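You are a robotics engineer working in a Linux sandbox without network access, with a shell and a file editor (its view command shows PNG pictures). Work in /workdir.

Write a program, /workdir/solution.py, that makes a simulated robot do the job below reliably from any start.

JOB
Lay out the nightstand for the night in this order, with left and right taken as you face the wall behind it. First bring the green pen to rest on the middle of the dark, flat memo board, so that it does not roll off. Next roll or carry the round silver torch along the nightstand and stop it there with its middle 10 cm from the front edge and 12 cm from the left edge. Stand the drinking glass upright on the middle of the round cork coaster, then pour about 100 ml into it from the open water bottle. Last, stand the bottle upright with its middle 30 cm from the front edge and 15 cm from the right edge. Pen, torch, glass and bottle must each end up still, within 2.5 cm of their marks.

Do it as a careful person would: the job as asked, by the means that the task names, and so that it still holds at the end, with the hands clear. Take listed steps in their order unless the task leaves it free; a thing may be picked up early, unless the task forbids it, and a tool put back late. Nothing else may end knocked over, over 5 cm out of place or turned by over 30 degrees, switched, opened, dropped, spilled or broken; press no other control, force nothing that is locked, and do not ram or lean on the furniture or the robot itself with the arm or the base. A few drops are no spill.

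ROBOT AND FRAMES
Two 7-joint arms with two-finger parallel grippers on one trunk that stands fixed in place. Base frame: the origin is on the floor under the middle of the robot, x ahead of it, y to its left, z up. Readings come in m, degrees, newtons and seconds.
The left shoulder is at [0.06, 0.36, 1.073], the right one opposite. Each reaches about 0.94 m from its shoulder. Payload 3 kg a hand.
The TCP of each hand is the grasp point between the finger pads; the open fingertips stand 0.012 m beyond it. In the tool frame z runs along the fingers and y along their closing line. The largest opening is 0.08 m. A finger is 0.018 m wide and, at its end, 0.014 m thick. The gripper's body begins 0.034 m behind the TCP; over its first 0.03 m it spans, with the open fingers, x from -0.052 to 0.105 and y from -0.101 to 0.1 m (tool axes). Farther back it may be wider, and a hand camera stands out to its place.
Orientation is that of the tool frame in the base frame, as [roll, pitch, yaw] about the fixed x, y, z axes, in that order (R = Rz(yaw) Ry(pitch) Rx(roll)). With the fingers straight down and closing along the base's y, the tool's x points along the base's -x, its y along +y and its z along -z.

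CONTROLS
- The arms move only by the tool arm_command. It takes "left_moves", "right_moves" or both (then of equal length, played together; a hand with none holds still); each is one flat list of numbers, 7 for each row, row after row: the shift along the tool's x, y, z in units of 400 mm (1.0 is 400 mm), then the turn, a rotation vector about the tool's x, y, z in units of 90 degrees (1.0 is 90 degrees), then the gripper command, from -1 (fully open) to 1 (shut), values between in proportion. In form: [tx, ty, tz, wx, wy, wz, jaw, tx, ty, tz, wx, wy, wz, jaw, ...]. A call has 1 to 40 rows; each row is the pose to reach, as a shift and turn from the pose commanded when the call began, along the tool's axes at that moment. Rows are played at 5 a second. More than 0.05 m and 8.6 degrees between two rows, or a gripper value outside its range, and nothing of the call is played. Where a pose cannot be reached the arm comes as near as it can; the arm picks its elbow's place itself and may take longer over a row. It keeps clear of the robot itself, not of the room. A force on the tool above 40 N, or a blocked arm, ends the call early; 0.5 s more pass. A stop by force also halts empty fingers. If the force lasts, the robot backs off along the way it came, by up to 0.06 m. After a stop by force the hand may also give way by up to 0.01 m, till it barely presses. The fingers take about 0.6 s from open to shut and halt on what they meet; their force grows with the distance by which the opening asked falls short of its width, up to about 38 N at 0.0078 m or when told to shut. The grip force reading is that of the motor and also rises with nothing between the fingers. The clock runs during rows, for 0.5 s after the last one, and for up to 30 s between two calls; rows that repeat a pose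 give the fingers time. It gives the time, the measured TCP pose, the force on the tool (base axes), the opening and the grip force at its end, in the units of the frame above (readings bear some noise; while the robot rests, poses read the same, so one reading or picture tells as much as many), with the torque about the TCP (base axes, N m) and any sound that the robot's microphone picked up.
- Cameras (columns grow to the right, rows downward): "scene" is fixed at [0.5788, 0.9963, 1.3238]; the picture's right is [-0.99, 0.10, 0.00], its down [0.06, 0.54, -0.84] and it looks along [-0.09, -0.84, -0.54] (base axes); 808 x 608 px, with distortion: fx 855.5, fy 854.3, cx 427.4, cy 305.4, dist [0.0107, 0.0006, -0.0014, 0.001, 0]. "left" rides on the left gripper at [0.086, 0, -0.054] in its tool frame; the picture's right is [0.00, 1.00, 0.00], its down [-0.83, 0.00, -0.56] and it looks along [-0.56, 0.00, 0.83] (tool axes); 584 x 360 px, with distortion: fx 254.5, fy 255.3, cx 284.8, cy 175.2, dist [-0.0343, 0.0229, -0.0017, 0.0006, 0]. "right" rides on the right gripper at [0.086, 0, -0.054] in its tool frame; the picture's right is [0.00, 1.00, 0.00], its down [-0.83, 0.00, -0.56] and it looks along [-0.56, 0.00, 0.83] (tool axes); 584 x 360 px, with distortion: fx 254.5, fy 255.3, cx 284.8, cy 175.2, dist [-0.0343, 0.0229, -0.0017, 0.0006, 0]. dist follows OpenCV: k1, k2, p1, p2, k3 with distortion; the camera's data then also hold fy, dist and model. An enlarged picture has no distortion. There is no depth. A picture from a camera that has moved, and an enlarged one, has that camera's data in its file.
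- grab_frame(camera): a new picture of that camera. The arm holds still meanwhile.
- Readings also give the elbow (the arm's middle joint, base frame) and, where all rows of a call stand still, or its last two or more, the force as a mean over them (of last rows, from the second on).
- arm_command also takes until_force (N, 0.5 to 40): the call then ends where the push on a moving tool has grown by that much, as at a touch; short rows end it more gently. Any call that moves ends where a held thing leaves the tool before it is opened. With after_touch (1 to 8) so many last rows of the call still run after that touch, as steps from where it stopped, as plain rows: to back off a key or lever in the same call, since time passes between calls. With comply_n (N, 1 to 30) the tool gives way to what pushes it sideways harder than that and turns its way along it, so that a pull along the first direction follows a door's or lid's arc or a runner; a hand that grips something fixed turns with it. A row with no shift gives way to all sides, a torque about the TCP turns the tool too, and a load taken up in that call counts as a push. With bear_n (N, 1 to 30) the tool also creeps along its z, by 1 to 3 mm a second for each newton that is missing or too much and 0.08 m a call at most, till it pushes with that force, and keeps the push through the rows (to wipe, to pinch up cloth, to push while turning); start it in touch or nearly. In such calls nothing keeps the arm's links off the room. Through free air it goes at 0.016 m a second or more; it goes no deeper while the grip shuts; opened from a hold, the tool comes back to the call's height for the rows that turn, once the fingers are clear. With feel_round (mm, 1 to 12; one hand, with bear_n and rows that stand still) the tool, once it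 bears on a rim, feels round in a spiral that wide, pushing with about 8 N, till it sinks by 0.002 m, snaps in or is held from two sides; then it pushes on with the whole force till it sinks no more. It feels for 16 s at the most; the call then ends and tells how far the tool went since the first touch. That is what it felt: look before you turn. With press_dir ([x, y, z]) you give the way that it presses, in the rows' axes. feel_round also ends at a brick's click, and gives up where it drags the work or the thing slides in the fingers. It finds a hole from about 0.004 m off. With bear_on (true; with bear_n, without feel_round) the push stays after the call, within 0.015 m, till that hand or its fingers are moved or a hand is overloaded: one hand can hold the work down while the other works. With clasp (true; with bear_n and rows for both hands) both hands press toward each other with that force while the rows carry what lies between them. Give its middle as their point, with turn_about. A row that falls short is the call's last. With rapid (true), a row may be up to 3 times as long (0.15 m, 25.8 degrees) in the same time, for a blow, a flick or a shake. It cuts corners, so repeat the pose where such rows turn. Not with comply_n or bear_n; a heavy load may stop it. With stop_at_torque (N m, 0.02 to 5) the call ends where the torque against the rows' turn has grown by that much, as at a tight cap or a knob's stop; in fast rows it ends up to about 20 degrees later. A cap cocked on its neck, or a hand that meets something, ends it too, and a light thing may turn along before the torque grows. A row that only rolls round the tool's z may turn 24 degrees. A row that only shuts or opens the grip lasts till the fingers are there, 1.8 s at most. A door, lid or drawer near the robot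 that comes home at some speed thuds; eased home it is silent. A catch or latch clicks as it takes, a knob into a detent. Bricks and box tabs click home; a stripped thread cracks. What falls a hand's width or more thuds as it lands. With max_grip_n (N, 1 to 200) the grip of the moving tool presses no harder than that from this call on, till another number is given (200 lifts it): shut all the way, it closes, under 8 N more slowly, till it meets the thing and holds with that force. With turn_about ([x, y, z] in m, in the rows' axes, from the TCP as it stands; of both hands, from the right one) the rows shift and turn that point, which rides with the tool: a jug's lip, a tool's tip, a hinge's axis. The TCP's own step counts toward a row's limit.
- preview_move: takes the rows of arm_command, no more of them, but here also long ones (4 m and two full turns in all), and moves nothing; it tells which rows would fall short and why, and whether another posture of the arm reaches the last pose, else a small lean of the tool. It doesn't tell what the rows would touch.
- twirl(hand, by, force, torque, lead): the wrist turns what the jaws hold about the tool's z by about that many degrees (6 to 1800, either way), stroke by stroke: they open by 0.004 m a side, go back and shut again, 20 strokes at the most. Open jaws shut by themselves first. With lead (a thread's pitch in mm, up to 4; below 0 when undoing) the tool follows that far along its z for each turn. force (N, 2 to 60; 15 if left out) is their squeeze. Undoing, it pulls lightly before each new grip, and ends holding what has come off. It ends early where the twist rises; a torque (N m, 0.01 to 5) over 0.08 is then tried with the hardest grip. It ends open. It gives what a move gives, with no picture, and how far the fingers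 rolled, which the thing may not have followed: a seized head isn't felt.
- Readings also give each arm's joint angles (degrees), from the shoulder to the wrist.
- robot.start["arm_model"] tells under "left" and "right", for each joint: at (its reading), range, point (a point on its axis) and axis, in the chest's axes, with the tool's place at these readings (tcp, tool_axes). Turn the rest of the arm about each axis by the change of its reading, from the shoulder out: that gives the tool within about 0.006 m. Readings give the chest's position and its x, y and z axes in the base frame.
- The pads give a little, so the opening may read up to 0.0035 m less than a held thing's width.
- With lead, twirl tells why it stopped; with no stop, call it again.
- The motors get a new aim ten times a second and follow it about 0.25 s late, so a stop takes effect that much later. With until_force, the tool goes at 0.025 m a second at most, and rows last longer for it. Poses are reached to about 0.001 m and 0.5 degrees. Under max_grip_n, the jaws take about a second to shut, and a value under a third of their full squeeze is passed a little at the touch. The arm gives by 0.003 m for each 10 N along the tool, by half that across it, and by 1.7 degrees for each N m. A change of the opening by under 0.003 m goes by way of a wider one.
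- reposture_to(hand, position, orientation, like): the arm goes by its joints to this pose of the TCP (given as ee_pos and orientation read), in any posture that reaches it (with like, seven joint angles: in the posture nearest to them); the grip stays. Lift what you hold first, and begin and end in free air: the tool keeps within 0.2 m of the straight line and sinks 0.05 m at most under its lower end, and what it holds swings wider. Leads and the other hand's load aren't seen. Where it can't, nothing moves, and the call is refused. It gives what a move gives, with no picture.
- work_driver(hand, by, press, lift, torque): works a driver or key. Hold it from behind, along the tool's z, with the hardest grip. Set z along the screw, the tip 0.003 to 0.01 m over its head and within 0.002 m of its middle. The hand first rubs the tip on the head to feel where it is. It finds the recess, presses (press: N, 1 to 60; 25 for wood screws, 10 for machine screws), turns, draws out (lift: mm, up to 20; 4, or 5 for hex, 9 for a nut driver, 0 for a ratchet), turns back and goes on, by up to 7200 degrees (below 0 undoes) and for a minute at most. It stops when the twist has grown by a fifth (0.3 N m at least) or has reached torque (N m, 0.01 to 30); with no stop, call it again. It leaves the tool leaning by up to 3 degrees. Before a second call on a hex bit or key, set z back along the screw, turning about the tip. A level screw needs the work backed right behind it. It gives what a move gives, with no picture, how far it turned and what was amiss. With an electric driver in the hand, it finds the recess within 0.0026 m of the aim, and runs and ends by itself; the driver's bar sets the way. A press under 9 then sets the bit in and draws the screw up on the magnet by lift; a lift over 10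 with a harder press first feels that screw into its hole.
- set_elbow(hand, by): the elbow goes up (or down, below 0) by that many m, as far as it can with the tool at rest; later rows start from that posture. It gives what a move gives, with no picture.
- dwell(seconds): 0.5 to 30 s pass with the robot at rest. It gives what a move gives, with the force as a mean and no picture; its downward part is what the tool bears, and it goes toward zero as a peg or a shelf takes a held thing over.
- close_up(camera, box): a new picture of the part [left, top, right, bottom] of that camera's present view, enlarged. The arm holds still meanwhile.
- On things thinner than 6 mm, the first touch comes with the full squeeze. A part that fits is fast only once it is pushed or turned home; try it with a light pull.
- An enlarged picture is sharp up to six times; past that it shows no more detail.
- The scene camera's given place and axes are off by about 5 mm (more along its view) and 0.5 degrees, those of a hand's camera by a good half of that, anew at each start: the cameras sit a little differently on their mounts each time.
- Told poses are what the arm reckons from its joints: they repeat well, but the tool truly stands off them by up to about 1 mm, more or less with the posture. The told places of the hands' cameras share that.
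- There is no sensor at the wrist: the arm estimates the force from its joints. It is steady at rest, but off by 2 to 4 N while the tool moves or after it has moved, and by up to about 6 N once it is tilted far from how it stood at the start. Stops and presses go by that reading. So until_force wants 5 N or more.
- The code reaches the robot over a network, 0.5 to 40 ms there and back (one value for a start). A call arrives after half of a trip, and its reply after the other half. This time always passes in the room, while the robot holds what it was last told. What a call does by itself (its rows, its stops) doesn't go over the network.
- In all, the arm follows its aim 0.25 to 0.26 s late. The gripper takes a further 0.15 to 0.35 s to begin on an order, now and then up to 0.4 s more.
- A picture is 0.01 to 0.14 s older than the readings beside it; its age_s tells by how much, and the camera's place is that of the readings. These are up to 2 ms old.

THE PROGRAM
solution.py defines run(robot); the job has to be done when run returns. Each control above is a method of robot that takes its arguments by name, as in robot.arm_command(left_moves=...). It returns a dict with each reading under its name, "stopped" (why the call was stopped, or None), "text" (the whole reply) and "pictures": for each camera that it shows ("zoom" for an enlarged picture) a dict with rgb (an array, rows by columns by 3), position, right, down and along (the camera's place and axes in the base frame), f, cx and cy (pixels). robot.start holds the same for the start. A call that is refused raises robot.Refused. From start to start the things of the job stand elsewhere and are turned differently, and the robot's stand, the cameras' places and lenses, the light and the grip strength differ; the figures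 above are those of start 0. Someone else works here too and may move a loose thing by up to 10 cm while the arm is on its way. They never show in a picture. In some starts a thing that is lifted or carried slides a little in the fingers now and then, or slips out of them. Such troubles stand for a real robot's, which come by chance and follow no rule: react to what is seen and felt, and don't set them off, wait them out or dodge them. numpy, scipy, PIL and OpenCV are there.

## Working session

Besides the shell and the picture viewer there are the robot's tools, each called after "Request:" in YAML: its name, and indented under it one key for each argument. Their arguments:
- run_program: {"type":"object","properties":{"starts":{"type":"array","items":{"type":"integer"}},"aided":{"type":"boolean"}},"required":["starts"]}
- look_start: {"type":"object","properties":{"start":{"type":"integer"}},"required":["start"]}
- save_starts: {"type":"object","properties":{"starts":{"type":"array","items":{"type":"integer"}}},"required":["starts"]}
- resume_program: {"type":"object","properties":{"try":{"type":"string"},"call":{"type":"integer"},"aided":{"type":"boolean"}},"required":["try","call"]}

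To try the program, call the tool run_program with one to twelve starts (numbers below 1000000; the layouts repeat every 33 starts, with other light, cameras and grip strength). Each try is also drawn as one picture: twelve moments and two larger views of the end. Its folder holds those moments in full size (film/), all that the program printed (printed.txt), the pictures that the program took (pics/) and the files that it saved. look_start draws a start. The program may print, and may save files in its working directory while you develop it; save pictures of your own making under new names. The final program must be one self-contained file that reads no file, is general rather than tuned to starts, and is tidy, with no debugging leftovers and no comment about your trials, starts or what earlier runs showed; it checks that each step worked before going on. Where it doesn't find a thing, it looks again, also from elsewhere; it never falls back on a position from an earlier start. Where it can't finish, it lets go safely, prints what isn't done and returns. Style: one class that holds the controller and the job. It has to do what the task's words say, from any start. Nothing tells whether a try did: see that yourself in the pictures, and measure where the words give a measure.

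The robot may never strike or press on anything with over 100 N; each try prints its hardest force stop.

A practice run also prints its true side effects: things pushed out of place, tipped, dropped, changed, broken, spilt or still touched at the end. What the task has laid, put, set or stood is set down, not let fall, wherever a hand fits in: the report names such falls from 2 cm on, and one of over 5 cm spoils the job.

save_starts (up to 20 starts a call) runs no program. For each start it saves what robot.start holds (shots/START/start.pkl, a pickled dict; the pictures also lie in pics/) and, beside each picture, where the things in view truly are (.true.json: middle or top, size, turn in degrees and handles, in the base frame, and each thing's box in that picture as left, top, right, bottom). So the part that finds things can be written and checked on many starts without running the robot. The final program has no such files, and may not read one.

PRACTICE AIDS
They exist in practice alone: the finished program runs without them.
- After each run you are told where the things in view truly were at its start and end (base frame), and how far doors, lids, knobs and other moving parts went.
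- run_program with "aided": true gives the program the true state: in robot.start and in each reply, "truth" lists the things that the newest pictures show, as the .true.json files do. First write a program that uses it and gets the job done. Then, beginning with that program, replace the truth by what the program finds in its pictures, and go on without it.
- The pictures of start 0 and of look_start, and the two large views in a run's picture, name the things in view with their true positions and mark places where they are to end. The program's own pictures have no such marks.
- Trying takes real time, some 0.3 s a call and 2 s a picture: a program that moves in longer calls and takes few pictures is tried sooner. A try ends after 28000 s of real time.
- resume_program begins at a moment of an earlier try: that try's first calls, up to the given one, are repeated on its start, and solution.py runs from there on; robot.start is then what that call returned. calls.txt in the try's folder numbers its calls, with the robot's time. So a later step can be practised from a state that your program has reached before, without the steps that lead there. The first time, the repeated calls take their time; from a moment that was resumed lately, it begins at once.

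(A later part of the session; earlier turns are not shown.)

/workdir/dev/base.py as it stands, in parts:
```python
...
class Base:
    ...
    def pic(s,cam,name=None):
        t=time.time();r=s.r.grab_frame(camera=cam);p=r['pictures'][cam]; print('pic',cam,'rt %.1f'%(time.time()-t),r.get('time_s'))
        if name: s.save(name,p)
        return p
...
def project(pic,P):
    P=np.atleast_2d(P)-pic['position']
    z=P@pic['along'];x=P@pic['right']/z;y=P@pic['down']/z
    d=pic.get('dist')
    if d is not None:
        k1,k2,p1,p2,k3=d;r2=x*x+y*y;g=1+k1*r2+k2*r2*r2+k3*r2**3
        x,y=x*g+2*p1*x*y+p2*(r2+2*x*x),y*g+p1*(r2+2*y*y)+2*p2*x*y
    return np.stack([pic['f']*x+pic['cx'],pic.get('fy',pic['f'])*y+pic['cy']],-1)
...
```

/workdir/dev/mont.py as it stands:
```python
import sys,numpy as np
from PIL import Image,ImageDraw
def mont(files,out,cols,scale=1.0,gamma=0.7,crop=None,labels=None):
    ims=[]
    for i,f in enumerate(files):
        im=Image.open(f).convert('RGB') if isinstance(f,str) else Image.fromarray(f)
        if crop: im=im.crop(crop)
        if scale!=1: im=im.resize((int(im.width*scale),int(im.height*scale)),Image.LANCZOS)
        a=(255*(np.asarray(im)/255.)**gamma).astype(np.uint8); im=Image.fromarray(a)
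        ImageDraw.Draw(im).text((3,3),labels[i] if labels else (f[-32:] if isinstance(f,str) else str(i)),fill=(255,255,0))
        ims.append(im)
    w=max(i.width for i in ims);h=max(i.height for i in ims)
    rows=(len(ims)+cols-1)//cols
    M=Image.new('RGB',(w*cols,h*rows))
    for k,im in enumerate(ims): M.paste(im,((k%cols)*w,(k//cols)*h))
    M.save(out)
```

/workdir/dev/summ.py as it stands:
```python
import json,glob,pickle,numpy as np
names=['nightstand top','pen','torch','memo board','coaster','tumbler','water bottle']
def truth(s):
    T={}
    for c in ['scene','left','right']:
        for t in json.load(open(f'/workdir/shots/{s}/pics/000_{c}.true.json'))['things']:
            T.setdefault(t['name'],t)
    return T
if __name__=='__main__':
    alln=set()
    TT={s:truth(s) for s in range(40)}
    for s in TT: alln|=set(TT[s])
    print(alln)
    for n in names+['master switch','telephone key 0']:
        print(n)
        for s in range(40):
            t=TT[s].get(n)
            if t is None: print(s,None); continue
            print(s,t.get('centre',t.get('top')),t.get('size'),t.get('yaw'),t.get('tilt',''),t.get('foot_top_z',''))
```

View /workdir/dev/m1.png

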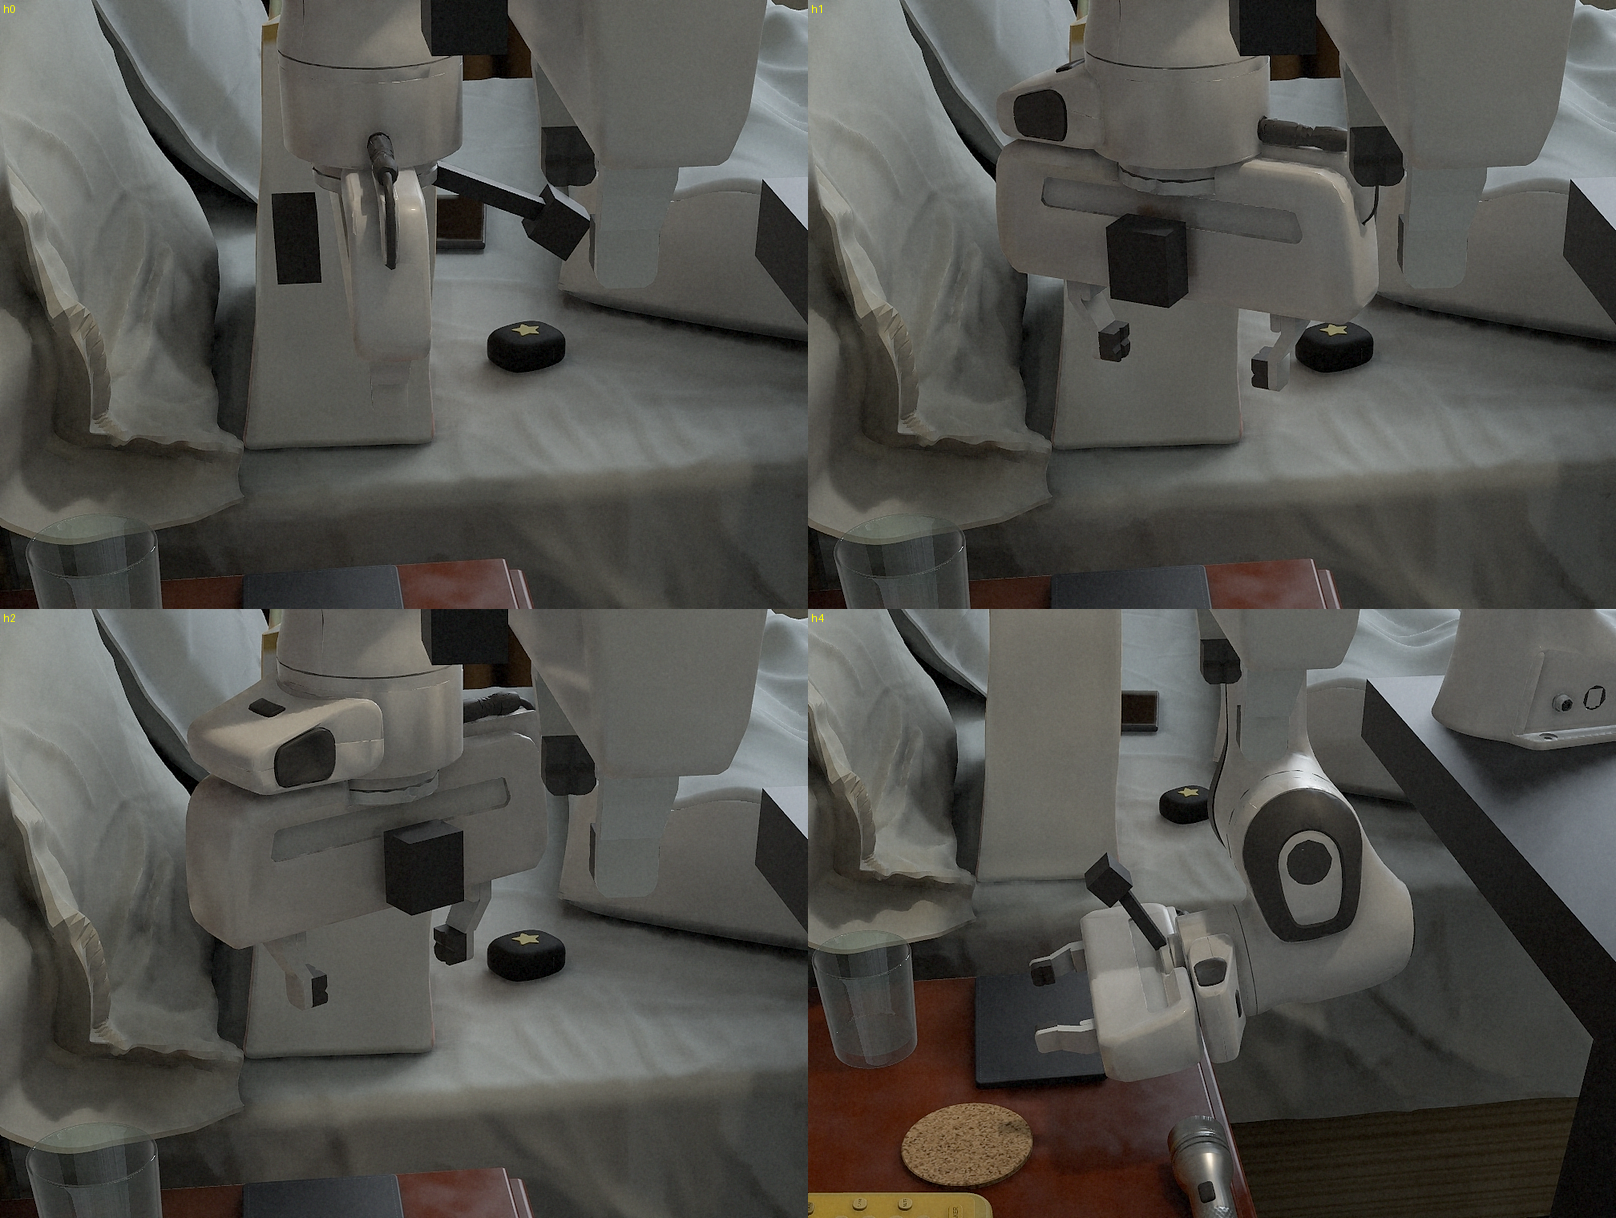

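View /workdir/dev/m2.png

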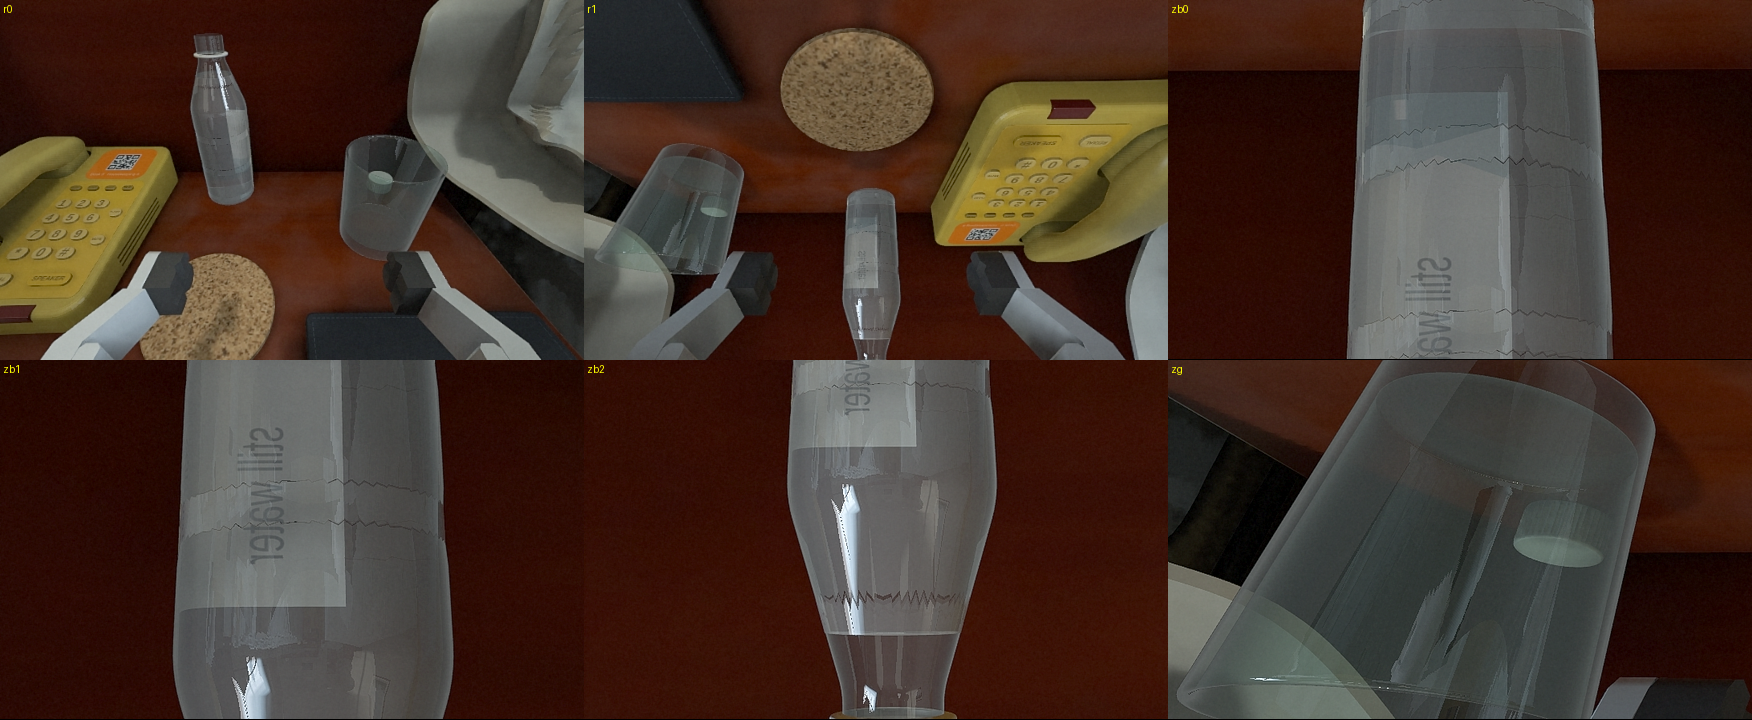

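```bash
cd /workdir/dev; cat > rect.py <<'E'
import numpy as np,cv2,pickle
from base import *
from PIL import Image,ImageDraw
def plane(pic,o,ex,ey,xr,yr,res,gamma=0.7,grid=0.01):
    xs=np.arange(xr[0],xr[1],res);ys=np.arange(yr[1],yr[0],-res)
    X,Y=np.meshgrid(xs,ys);P=np.array(o)+X[...,None]*np.array(ex)+Y[...,None]*np.array(ey)
    uv=project(pic,P.reshape(-1,3)).reshape(*X.shape,2).astype(np.float32)
    im=cv2.remap(pic['rgb'],uv[...,0],uv[...,1],cv2.INTER_CUBIC)
    im=(255*(im/255.)**gamma).astype(np.uint8)
    if grid:
        I=Image.fromarray(im);d=ImageDraw.Draw(I,'RGBA')
        for g in np.arange(np.ceil(xr[0]/grid),xr[1]/grid): 
            x=(g*grid-xr[0])/res;d.line([x,0,x,len(ys)],fill=(0,255,255,50));d.text((x+1,12),'%d'%round(g*grid*1000),fill=(255,255,0))
        for g in np.arange(np.ceil(yr[0]/grid),yr[1]/grid):
            y=(yr[1]-g*grid)/res;d.line([0,y,len(xs),y],fill=(0,255,255,50));d.text((1,y-10),'%d'%round(g*grid*1000),fill=(255,255,0))
        im=np.asarray(I)
    return im
def facing(pic,c,xr,yr,res,**k):
    d=np.array([c[0],c[1]])-pic['position'][:2];d/=np.linalg.norm(d)
    return plane(pic,[c[0],c[1],0.55],[d[1],-d[0],0],[0,0,1],xr,yr,res,**k)
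E
python3 -c "
from rect import *
from mont import mont
L=lambda r,n:pickle.load(open(f'../runs/{r}/{n}.pkl','rb'))
B=[0.75,0.018];G=[0.68,-0.141]
r='006_start26'
ims=[facing(L(r,n),B,(-0.04,0.04),(-0.01,0.19),0.0002) for n in ['zb0','zb1','zb2','r1']]
ims.append(facing(L('004_start2','zb'),[0.807,-0.036],(-0.04,0.04),(-0.01,0.19),0.0002))
mont(ims,'m1.png',5,1,1)
ims=[facing(L(r,'zg'),G,(-0.05,0.05),(-0.02,0.11),0.00017),facing(L('004_start2','zg'),[0.706,-0.127],(-0.05,0.05),(-0.02,0.11),0.00017),facing(L(r,'r1'),G,(-0.05,0.05),(-0.02,0.11),0.00017)]
mont(ims,'m2.png',3,1,1)
print(L(r,'zg')['position'],L('004_start2','zg')['position'])
"
```

```text
[0.4791 0.0183 0.6823] [ 0.4488 -0.07    0.7061]
```

View /workdir/dev/m1.png

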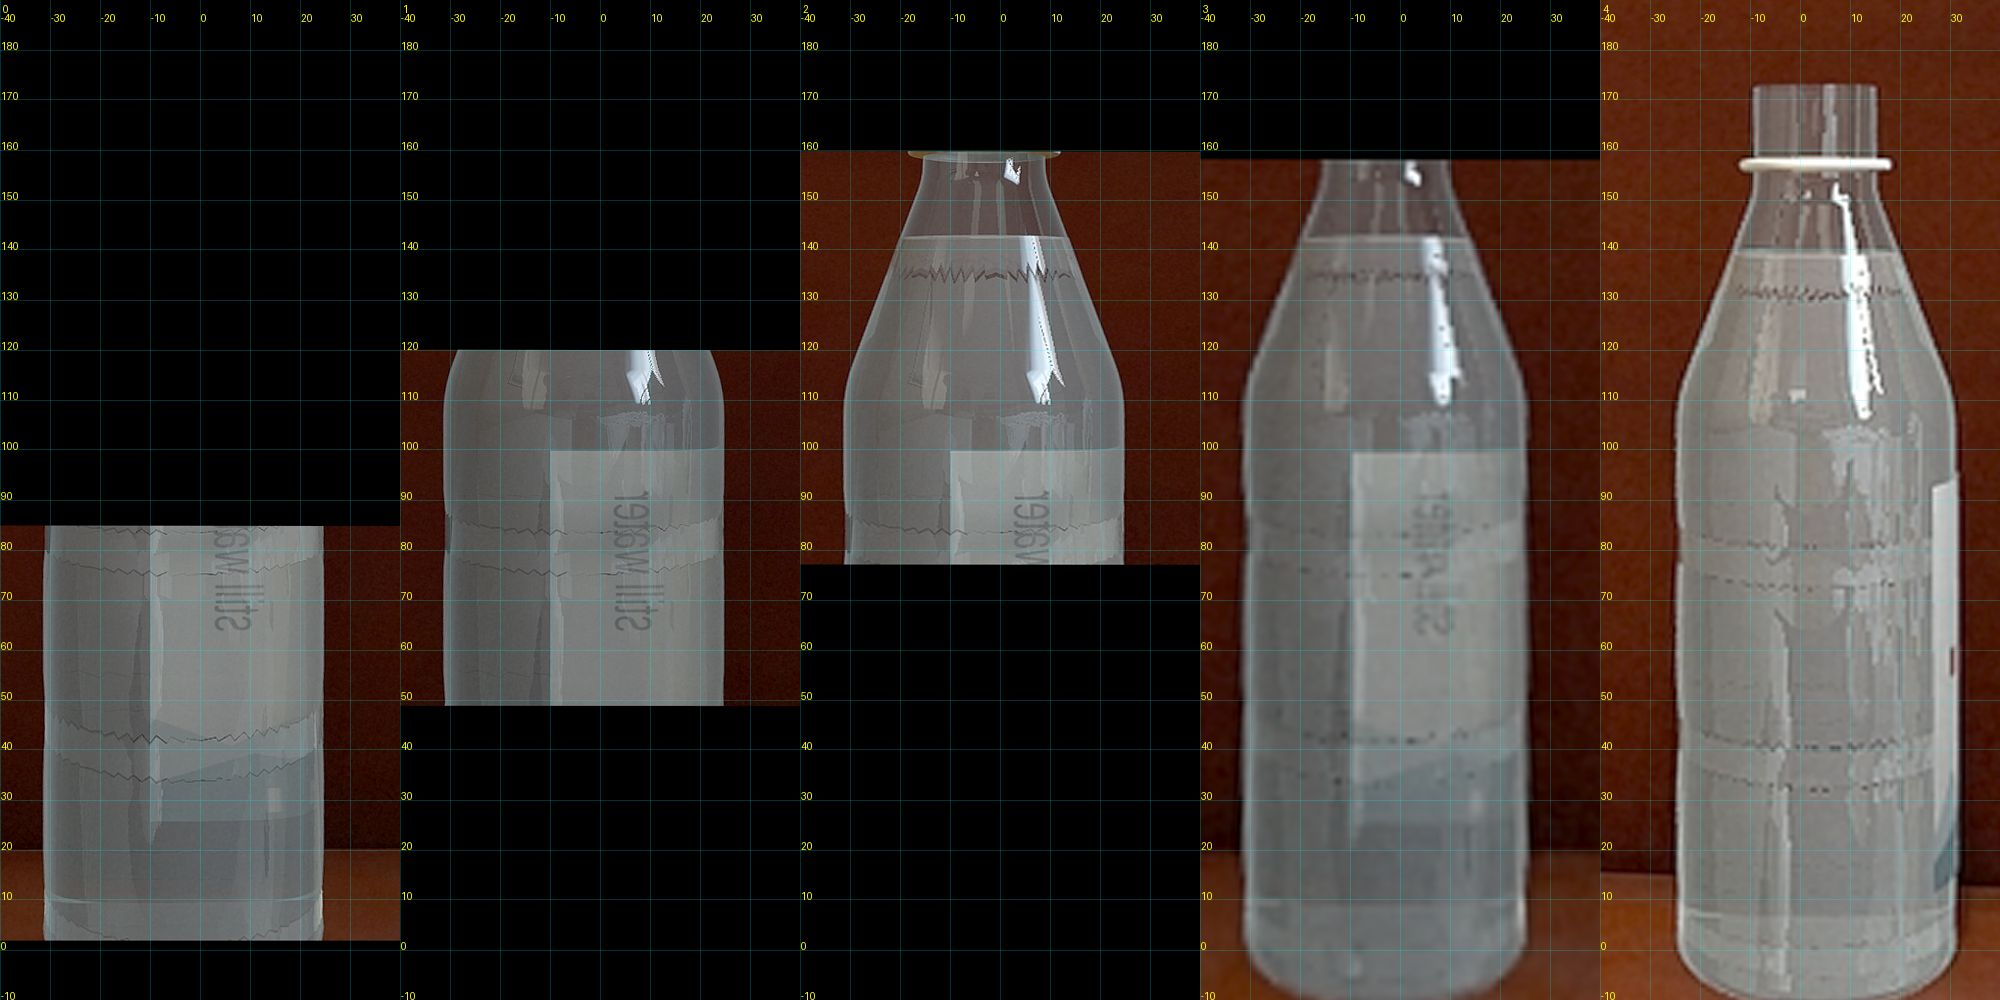

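View /workdir/dev/m2.png

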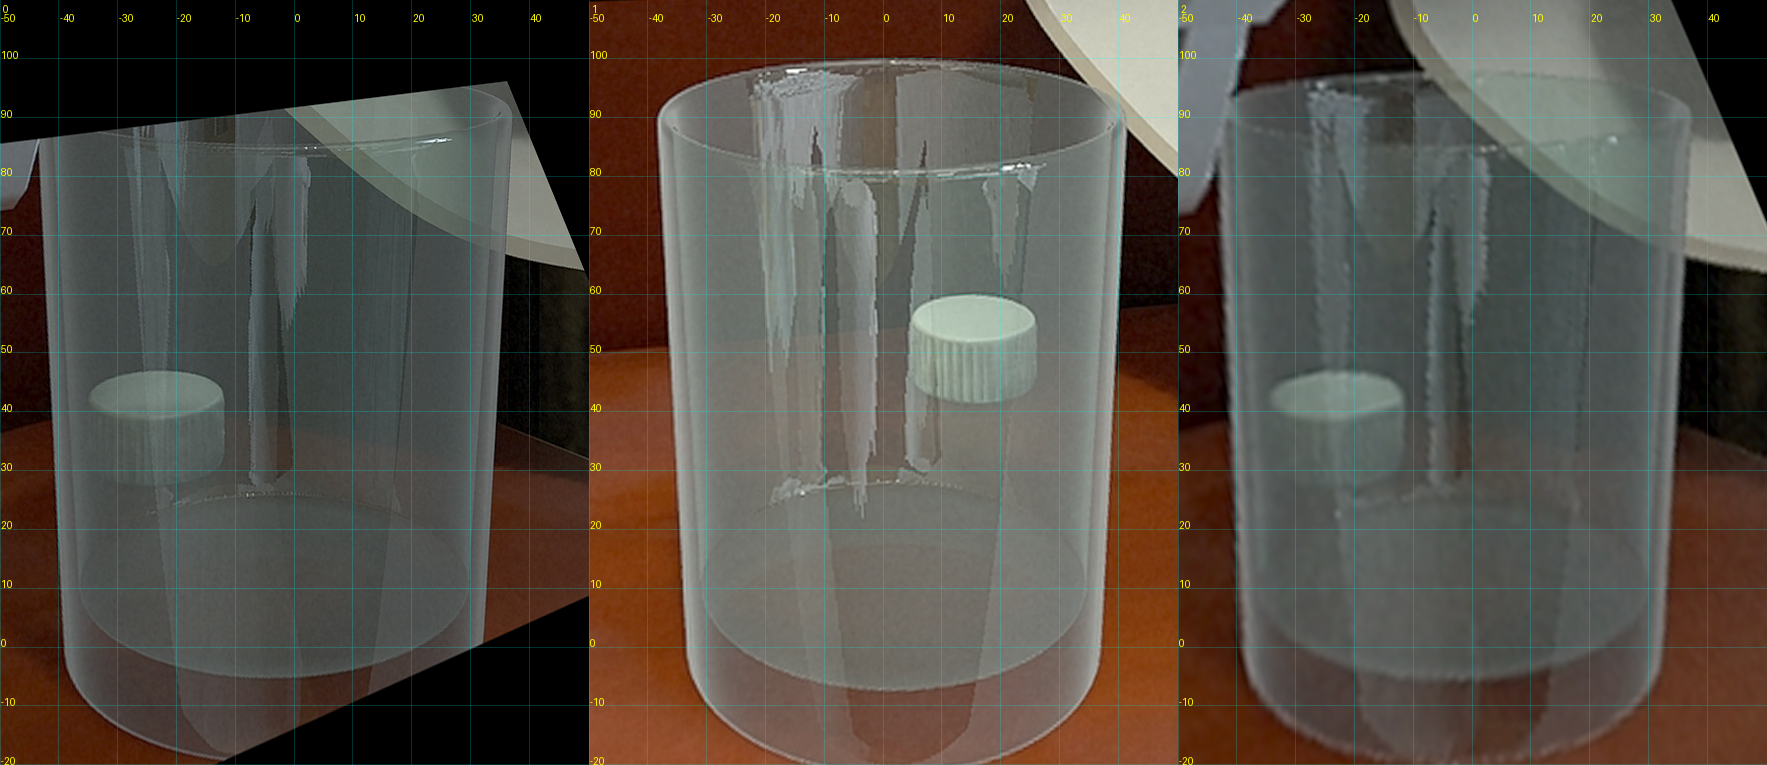

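```bash
cd /workdir/dev; cat > carve.py <<'E'
import numpy as np,pickle,glob,cv2
from base import *; from summ import truth
views=[]
def org(s):
    t=truth(s)['nightstand top']['top'];return np.array([t[0]-0.2,t[1]-0.0014,0])
for s in range(40):
    st=pickle.load(open(f'../shots/{s}/start.pkl','rb'))
    for c,p in st['pictures'].items(): views.append((p,org(s),c))
for r,s in (('004_start2',2),('005_start8',8),('006_start26',26)):
    for f in glob.glob(f'../runs/{r}/[aor][0-9]*.pkl'): views.append((pickle.load(open(f,'rb')),org(s),'hand'))
U=np.arange(0.12,0.41,0.005);V=np.arange(-0.34,0.34,0.005);Z=np.arange(0.555,1.0,0.005)
P=np.stack(np.meshgrid(U,V,Z,indexing='ij'),-1).reshape(-1,3)
red=np.zeros(len(P));seen=np.zeros(len(P))
for p,o,c in views:
    im=cv2.GaussianBlur(p['rgb'].astype(np.float32),(0,0),1)
    m=((im[...,0]>1.7*im[...,1])&(im[...,0]>1.7*im[...,2])&(im[...,0]>18)&(im[...,0]<150)).astype(np.uint8)
    m=cv2.erode(m,np.ones((3,3) if c!='scene' else (7,7),np.uint8))
    Q=P+o; ok=((Q-p['position'])@p['along']>0.08)
    uv=project(p,Q[ok]);h,w=m.shape
    i=np.round(uv).astype(int);ins=(i[:,0]>=0)&(i[:,0]<w)&(i[:,1]>=0)&(i[:,1]<h)
    idx=np.flatnonzero(ok)[ins];seen[idx]+=1;red[idx]+=m[i[ins,1],i[ins,0]]
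np.savez('carve.npz',U=U,V=V,Z=Z,red=red.reshape(len(U),len(V),len(Z)),seen=seen.reshape(len(U),len(V),len(Z)))
E
time python3 carve.py; python3 -c "
import numpy as np
d=np.load('carve.npz');U,V,Z=d['U'],d['V'],d['Z'];occ=d['red']<=2
np.set_printoptions(linewidth=250)
# phone height map (contiguous from table)
H=np.cumprod(occ,2).sum(2)*5
vs=np.flatnonzero((V>0.05)&(V<0.29))[::2]
print('     ',' '.join('%4d'%round(V[j]*1000) for j in vs))
for i in range(8,len(U),2): print('%4d '%round(U[i]*1000),' '.join('%4d'%H[i,j] for j in vs))
for z in (0.58,0.60,0.62,0.64,0.66,0.68,0.70,0.72,0.75,0.78,0.82,0.86,0.9,0.95):
    k=np.argmin(abs(Z-z));L=[];R=[]
    for i in range(4,len(U),6):
        o=occ[i,:,k];a=np.cumprod(o).sum();b=np.cumprod(o[::-1]).sum()
        R.append('%4d'%round(V[max(a-1,0)]*1000));L.append('%4d'%round(V[len(V)-max(b,1)]*1000))
    print(z,'R',' '.join(R),' L',' '.join(L))
print(np.round(U[4::6],3))
"
```

```text
        50   60   70   80   90  100  110  120  130  140  150  160  170  180  190  200  210  220  230  240  250  260  270  280
 160     0    0    0    0    0    0    0    0    0    0    0    0    0    0    0    0    0    0    0    0    0    0    0    5
 170     0    0    0    0    0    0    0    0    0    0    0    0    0    0    0    0    0    0    0    0    0    0    0    5
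 180     0    0    0    0    0    0    0    0    0    0    0    0    0    0    0    0    0    0    0    0    0    0    0    5
 190     0    0    0    0    0    0    0    0    0    0    0    0    0    0    0  155  165  165  175  180  190  195  210  210
 200     0    0    0    0    5    0    0    0    0  105  110  120  130  140  140  145  155  165  175  185  190  200  200  205
 210     0    0    0   45   55   70   75    0    0    0  115  120  130  140  140  155  165  170  175  190  190  195  200  205
 220     0    0    0   45   55   70   80   85   95  105  115  125  135  140  150  160  180  185  190  200  210  195  200  235
 230     0    0    0   45   60   70   80   90  100  105  115  125  135  140  165  175  185  185  185  200  200  220  220  235
 240     0    0   35   50   60   70   80   90   95  110  115  125  135  165  170  175  175  180  185  180  180  190  215  235
 250     0    0    0   50   60   70   80   90   95  110  130  125  150  160  160  165  165  165  175  175  185  205  215  230
 260     0    0    0   50   65   75   85   90   90  105  115  120  140  150  155  160  155  160  165  175  180  195  205  210
 270     0    0    0   50   60   70   75   90   90   90  105  110  120  135  135  145  150   70  165  175  185  200  205  215
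 280     0    0    0   50   65   75   85   90   90   90   95  100  120  130  135  145  150   55  155  175  185  195  200  215
 290     0    0    0   50   65   75   75   85   85   85   90  100  115  135  135  135  140   45  165  175  185  195  200  210
 300     0    0    0   55   65   65   70   75   75   75   85   90  100  105  125  130  135  155  165  175  190  195  200  210
 310     0    0   35   55   60   55   60   60   65   65   80   85   90  105  120  125  125  145  160  170  185  185  195  220
 320     0    0    0   50   50   50   45   45   50   55   60   75   90   90  115  115  115  145  155  170  170  210  235  250
 330     0    0   40   40   35   35   35   30   30   35   60   75   80   85   90  100  110  145  155  165  190  225  260  425
 340     0    0   45   40   25   20   20   15   15   15   15   15   85   85   80   95   95  140  155  190  215  420  420  425
 350     0    0   45   10    5    0    0    0    0    0    0    0    5   80   80   80   75   85  175  230  410  415  415  420
 360     0    0    0    0    0    0    0    0    0    0    0    0    0    0   75   75   75   80   75   75  420  415  420  425
 370     0    0    0    0    0    0    5    0    0    0    0    0    0    0    0   70   70   70   70   65   65   65  420  415
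 380     0    0    0    0    5    0    0    0    0    0    0    0    0    0    0   65   60   65   65   65   60   55   55  410
 390     0    0    0    0    5    0    0    0    0    0   10    0    0    0    0   50   50   50   60   60   55   55   50   45
 400     0    0    0    0    0    0    0    0    0    0    0    0    0    0    0   40   40   45   45   50   50   45   45   40
0.58 R -310 -305 -295 -280 -270 -255 -245 -230 -200  L  295  290  110   70   70   70   70  165  170
0.6 R -315 -310 -300 -280 -265 -250 -235 -225 -205  L  310  300   85   85   80  225  125  150  145
0.62 R -315 -320 -305 -285 -265 -250 -230 -205 -200  L  330  305  105  100   95   95  150  155  275
0.64 R -325 -325 -310 -290 -275 -245 -220 -210 -200  L  335  315  125  120  120  145  170  230  265
0.66 R -330 -335 -305 -295 -275 -245 -220 -205 -205  L  335  295  150  145  145  165  185  225  260
0.68 R -340 -330 -310 -305 -285 -245 -215 -195 -205  L  335  330  170  165  170  180  215  225  245
0.7 R -340 -330 -305 -315 -295 -235 -210 -190 -195  L  335  335  205  185  175  215  225  225  235
0.72 R -340 -325 -335 -325 -305 -225 -205 -190 -200  L  335  335  225  195  235  240  240  230  230
0.75 R -340 -330 -340 -340 -310 -230 -210 -205 -220  L  335  335  260  270  265  270  260  235  225
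0.78 R -340 -330 -340 -340 -325 -240 -220 -210 -225  L  335  335  300  275  300  305  270  240  220
0.82 R -340 -330 -340 -340 -315 -260 -225 -210 -255  L  335  335  315  325  335  320  285  250  210
0.86 R -340 -340 -340 -340 -300 -270 -185 -265 -320  L  335  335  335  335  335  330  285  235 -115
0.9 R -340 -340 -340 -335 -325 -315 -340 -340 -340  L  335  335  335  335  335  310  180  205  190
0.95 R -340 -340 -340 -325 -340 -340 -340 -340 -340  L  335  335  335  335  315  225  275  220  235
[0.14 0.17 0.2  0.23 0.26 0.29 0.32 0.35 0.38]
real	0m13.758s
user	0m25.579s
sys	0m0.848s
```

```bash
cd /workdir/dev; python3 -c "
from rect import *
from mont import mont
from summ import truth
L=lambda r,n:pickle.load(open(f'../runs/{r}/{n}.pkl','rb'))
S=lambda s,c:pickle.load(open(f'../shots/{s}/start.pkl','rb'))['pictures'][c]
def org(s):
    t=truth(s)['nightstand top']['top'];return np.array([t[0]-0.2,t[1]-0.0014,0.55])
ims=[]
ims.append(plane(L('005_start8','o4'),org(8)+[0,0,0.03],[1,0,0],[0,1,0],(0.15,0.43),(0.04,0.30),0.00045))
ims.append(plane(L('005_start8','o4'),org(8)+[0,0,0.0],[1,0,0],[0,1,0],(0.15,0.43),(0.04,0.30),0.00045))
ims.append(plane(L('005_start8','o6'),org(8)+[0,0,0.0],[1,0,0],[0,1,0],(0.15,0.43),(0.04,0.30),0.00045))
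for s in (6,10,23): ims.append(plane(S(s,'scene'),org(s)+[0,0.186,0.0],[1,0,0],[0,0,1],(0.15,0.43),(-0.1,0.16),0.00045))
mont(ims,'m1.png',3,1,1)
ims=[plane(L('005_start8',n),org(8),[0,-1,0],[1,0,0],(-0.32,0.32),(-0.04,0.46),0.0007,grid=0.02) for n in ('o1','o0')]
ims+=[plane(L('004_start2',n),org(2),[0,-1,0],[1,0,0],(-0.32,0.32),(-0.04,0.46),0.0007,grid=0.02) for n in ('a2','a3')]
mont(ims,'m2.png',2,1,1)
"
```

```text
(no output)
```

View /workdir/dev/m1.png

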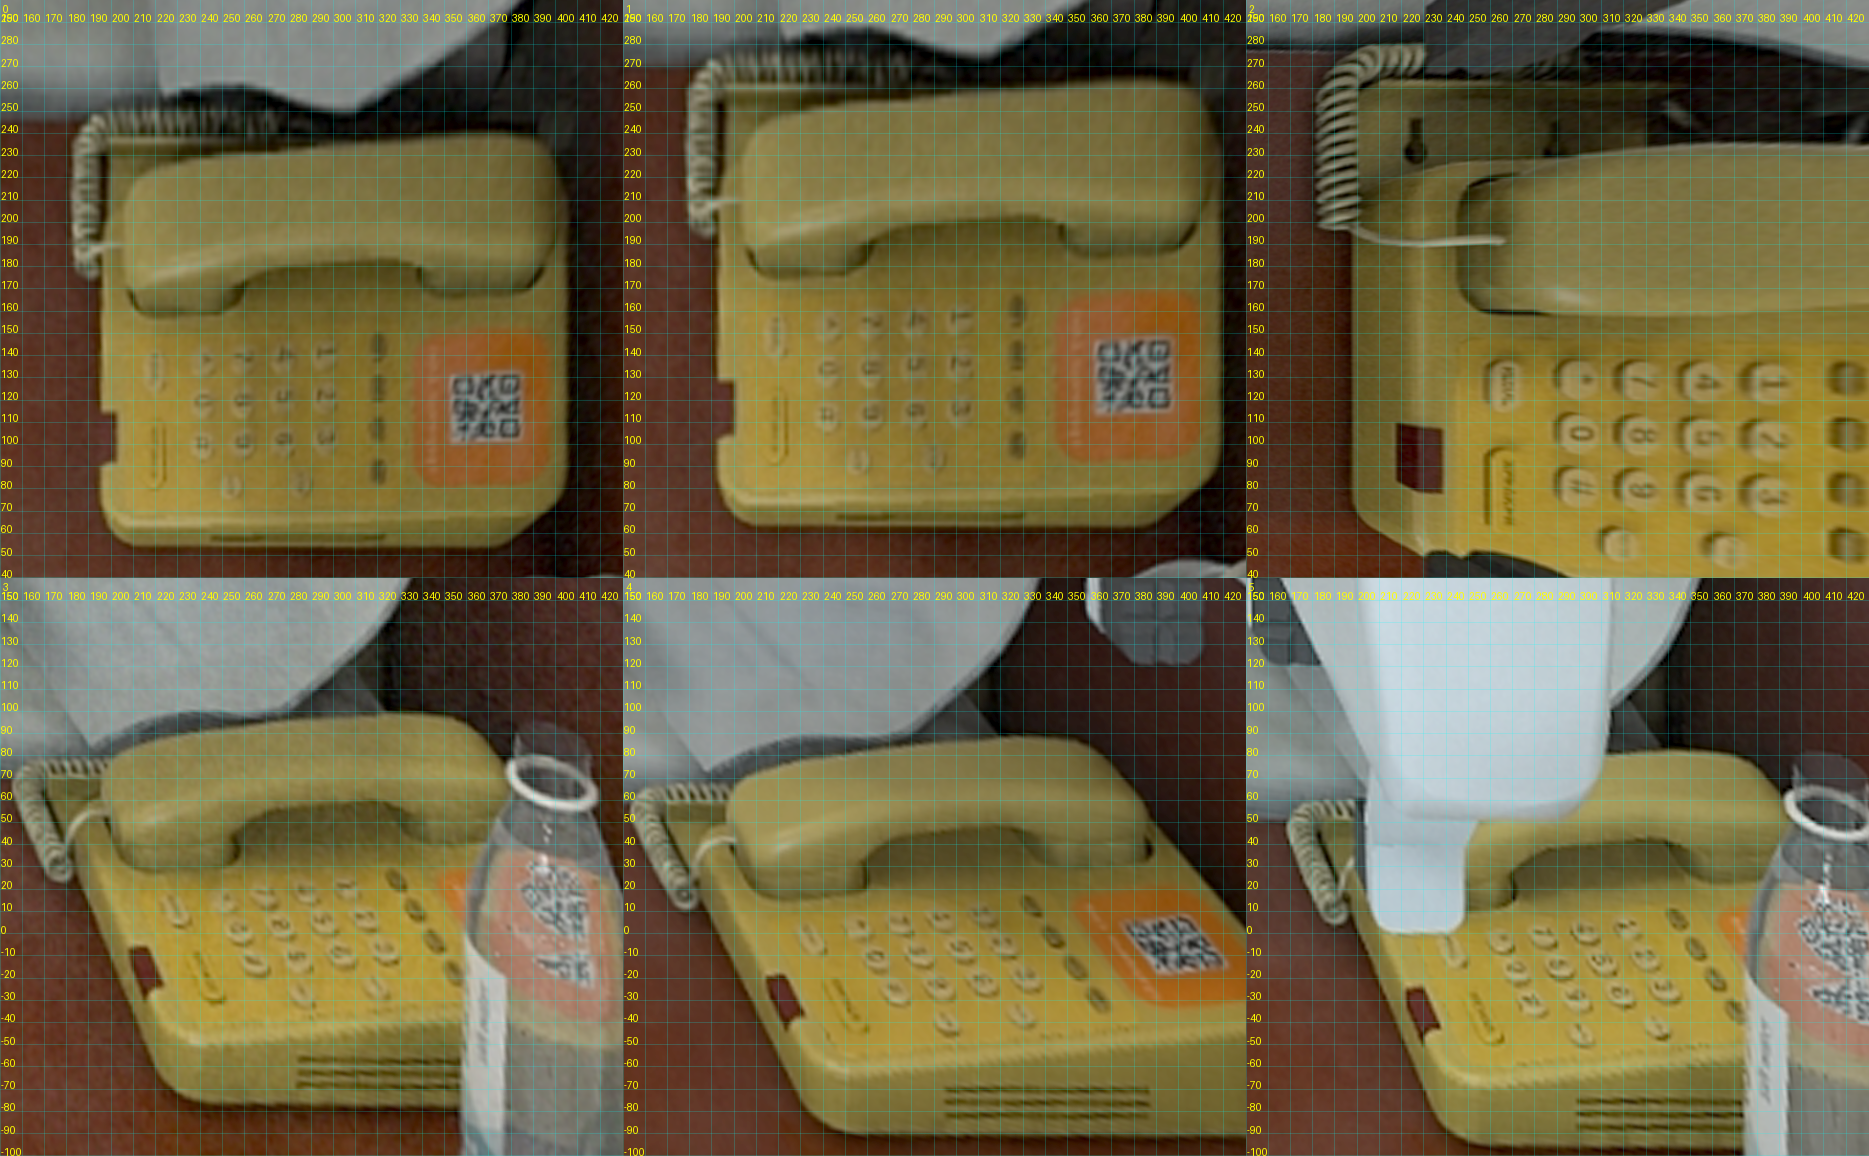

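View /workdir/dev/m2.png

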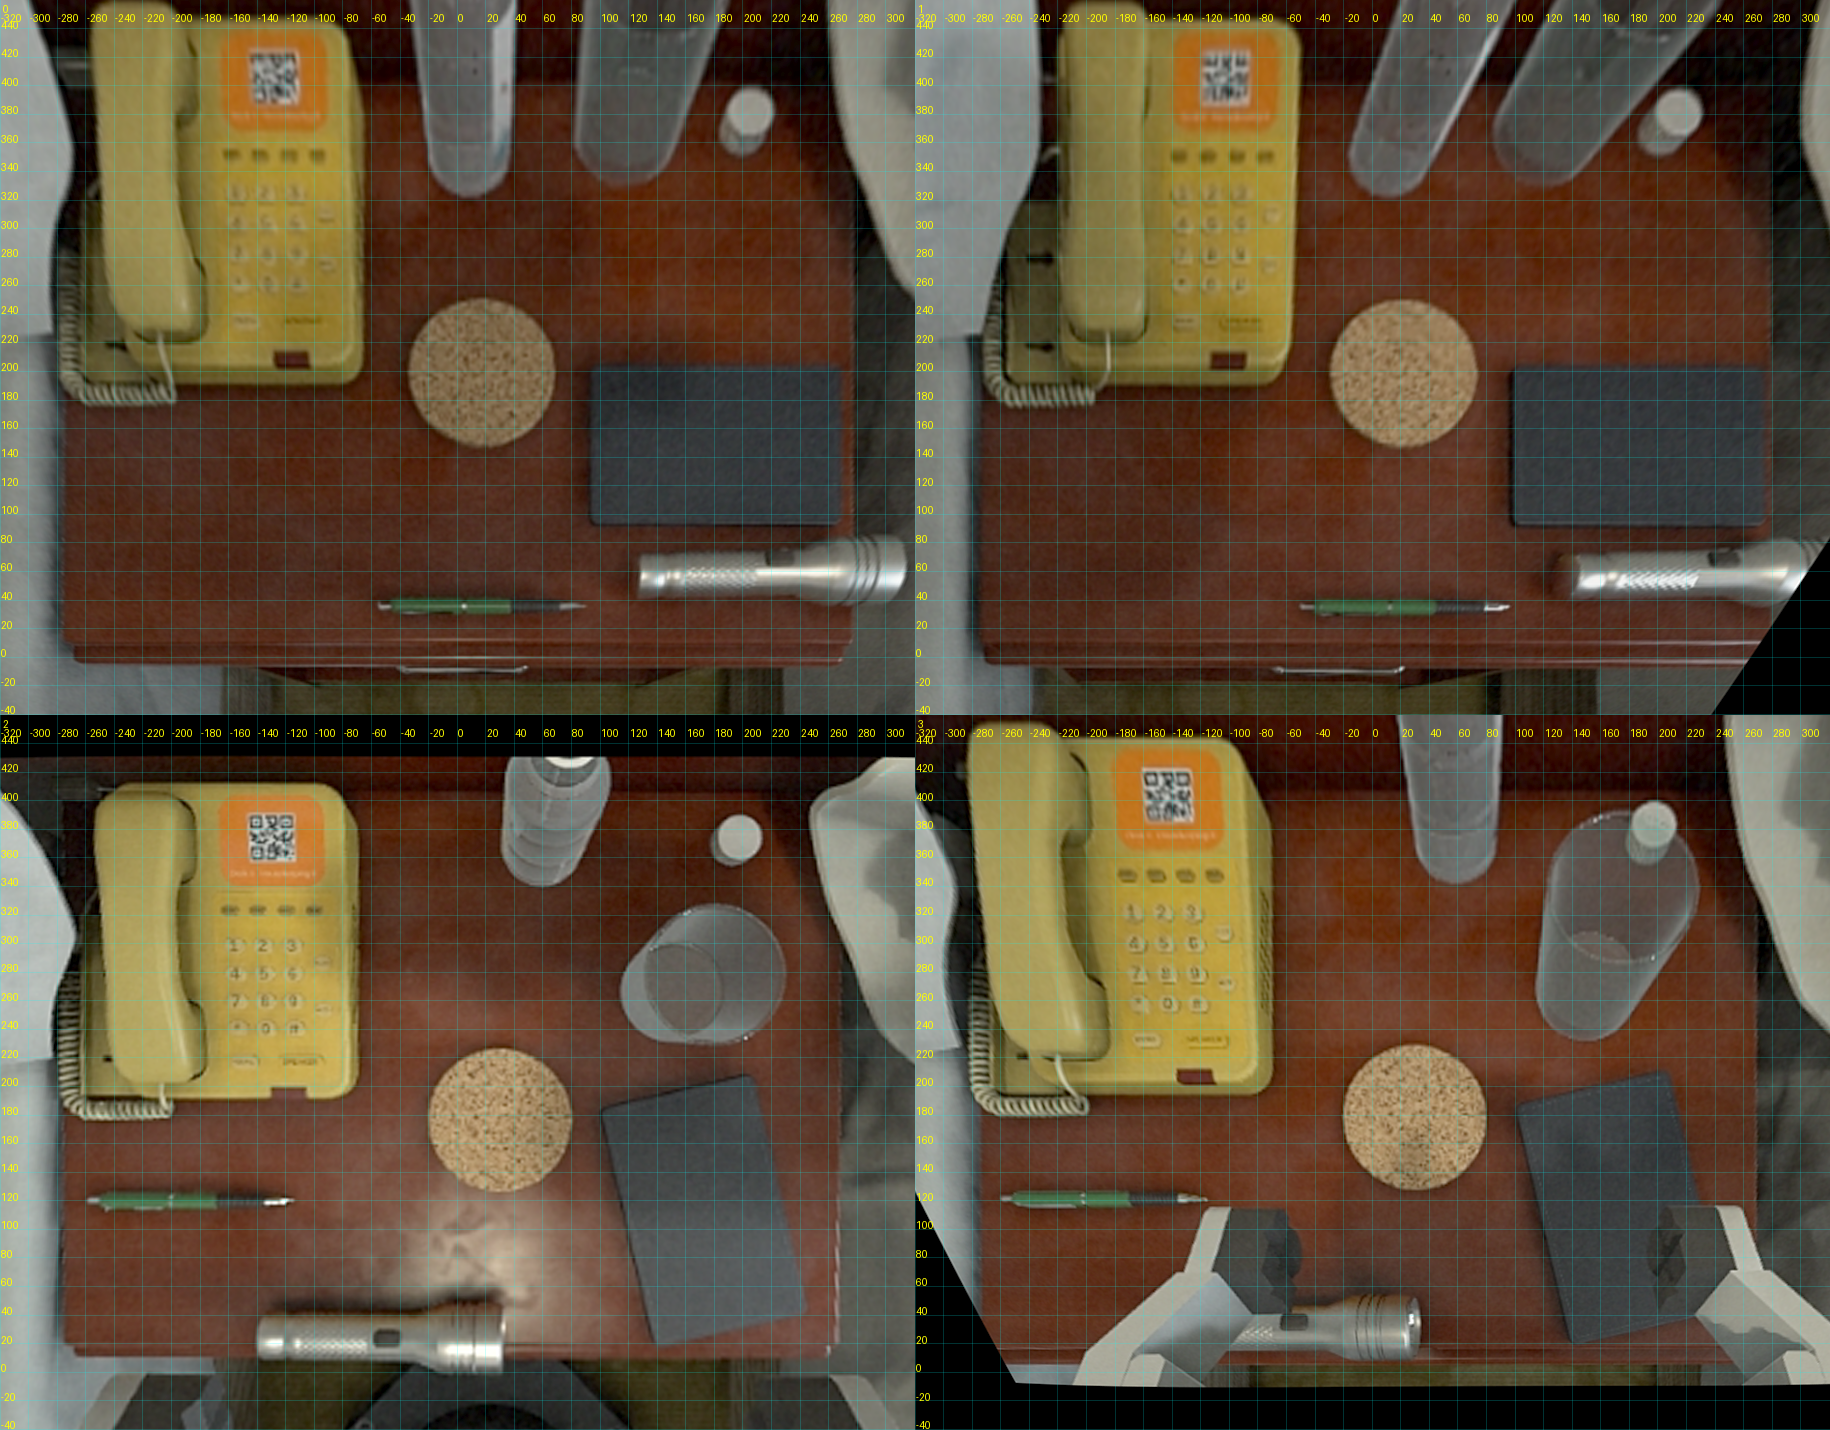

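```bash
cd /workdir/dev; cat > pourcalc.py <<'E'
import numpy as np
H=[0,0.003,0.108,0.113,0.120,0.131,0.142,0.152,0.157,0.175];R=[0.026,0.028,0.028,0.0272,0.0255,0.021,0.017,0.0135,0.0125,0.0124]
for wall in (0.0004,0.001):
    h=np.linspace(0.001,0.175,700);r=np.interp(h,H,R)-wall;dh=h[1]-h[0]
    V0=(np.pi*r*r)[h<0.142].sum()*dh*1e6
    print('V0',V0,'full',(np.pi*r*r).sum()*dh*1e6)
    for t in (50,55,60,65,70,74,76,78,80,81,82,83,84,85,86,88,90):
        a=np.radians(t);x=np.clip((-r[-1]+(0.175-h)/np.tan(a))/r,-1,1)
        V=(r*r*(np.pi-np.arccos(x)+x*np.sqrt(1-x*x))).sum()*dh*1e6
        print(t,round(V0-V,1),end='; ')
    print()
E
python3 pourcalc.py
python3 -c "
from rect import *
from mont import mont
L=lambda r,n:pickle.load(open(f'../runs/{r}/{n}.pkl','rb'))
p=L('005_start8','o2')
ims=[plane(p,[0.449,-0.174,0.570],[0,1,0],[-1,0,0],(-0.1,0.1),(-0.035,0.035),0.00015),plane(p,[0.428,0.009,0.555],[0,1,0],[-1,0,0],(-0.1,0.1),(-0.035,0.035),0.00015),plane(L('004_start2','a1'),[0.471,0.073,0.570],[0,1,0],[-1,0,0],(-0.1,0.1),(-0.035,0.035),0.00015)]
mont(ims,'m1.png',1,1,1)
"
```

```text
V0 312.6628315753001 full 330.37038370805925
50 -10.8; 55 -8.4; 60 -3.2; 65 6.6; 70 22.9; 74 44.4; 76 60.2; 78 81.2; 80 106.3; 81 119.7; 82 133.3; 83 147.2; 84 161.2; 85 175.2; 86 189.1; 88 216.3; 90 242.2; 
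V0 298.76437667853725 full 314.88978704874364
50 -10.2; 55 -8.4; 60 -4.1; 65 4.5; 70 19.2; 74 38.8; 76 53.2; 78 72.5; 80 96.5; 81 109.4; 82 122.6; 83 136.1; 84 149.8; 85 163.4; 86 177.0; 88 203.8; 90 229.3; 
```

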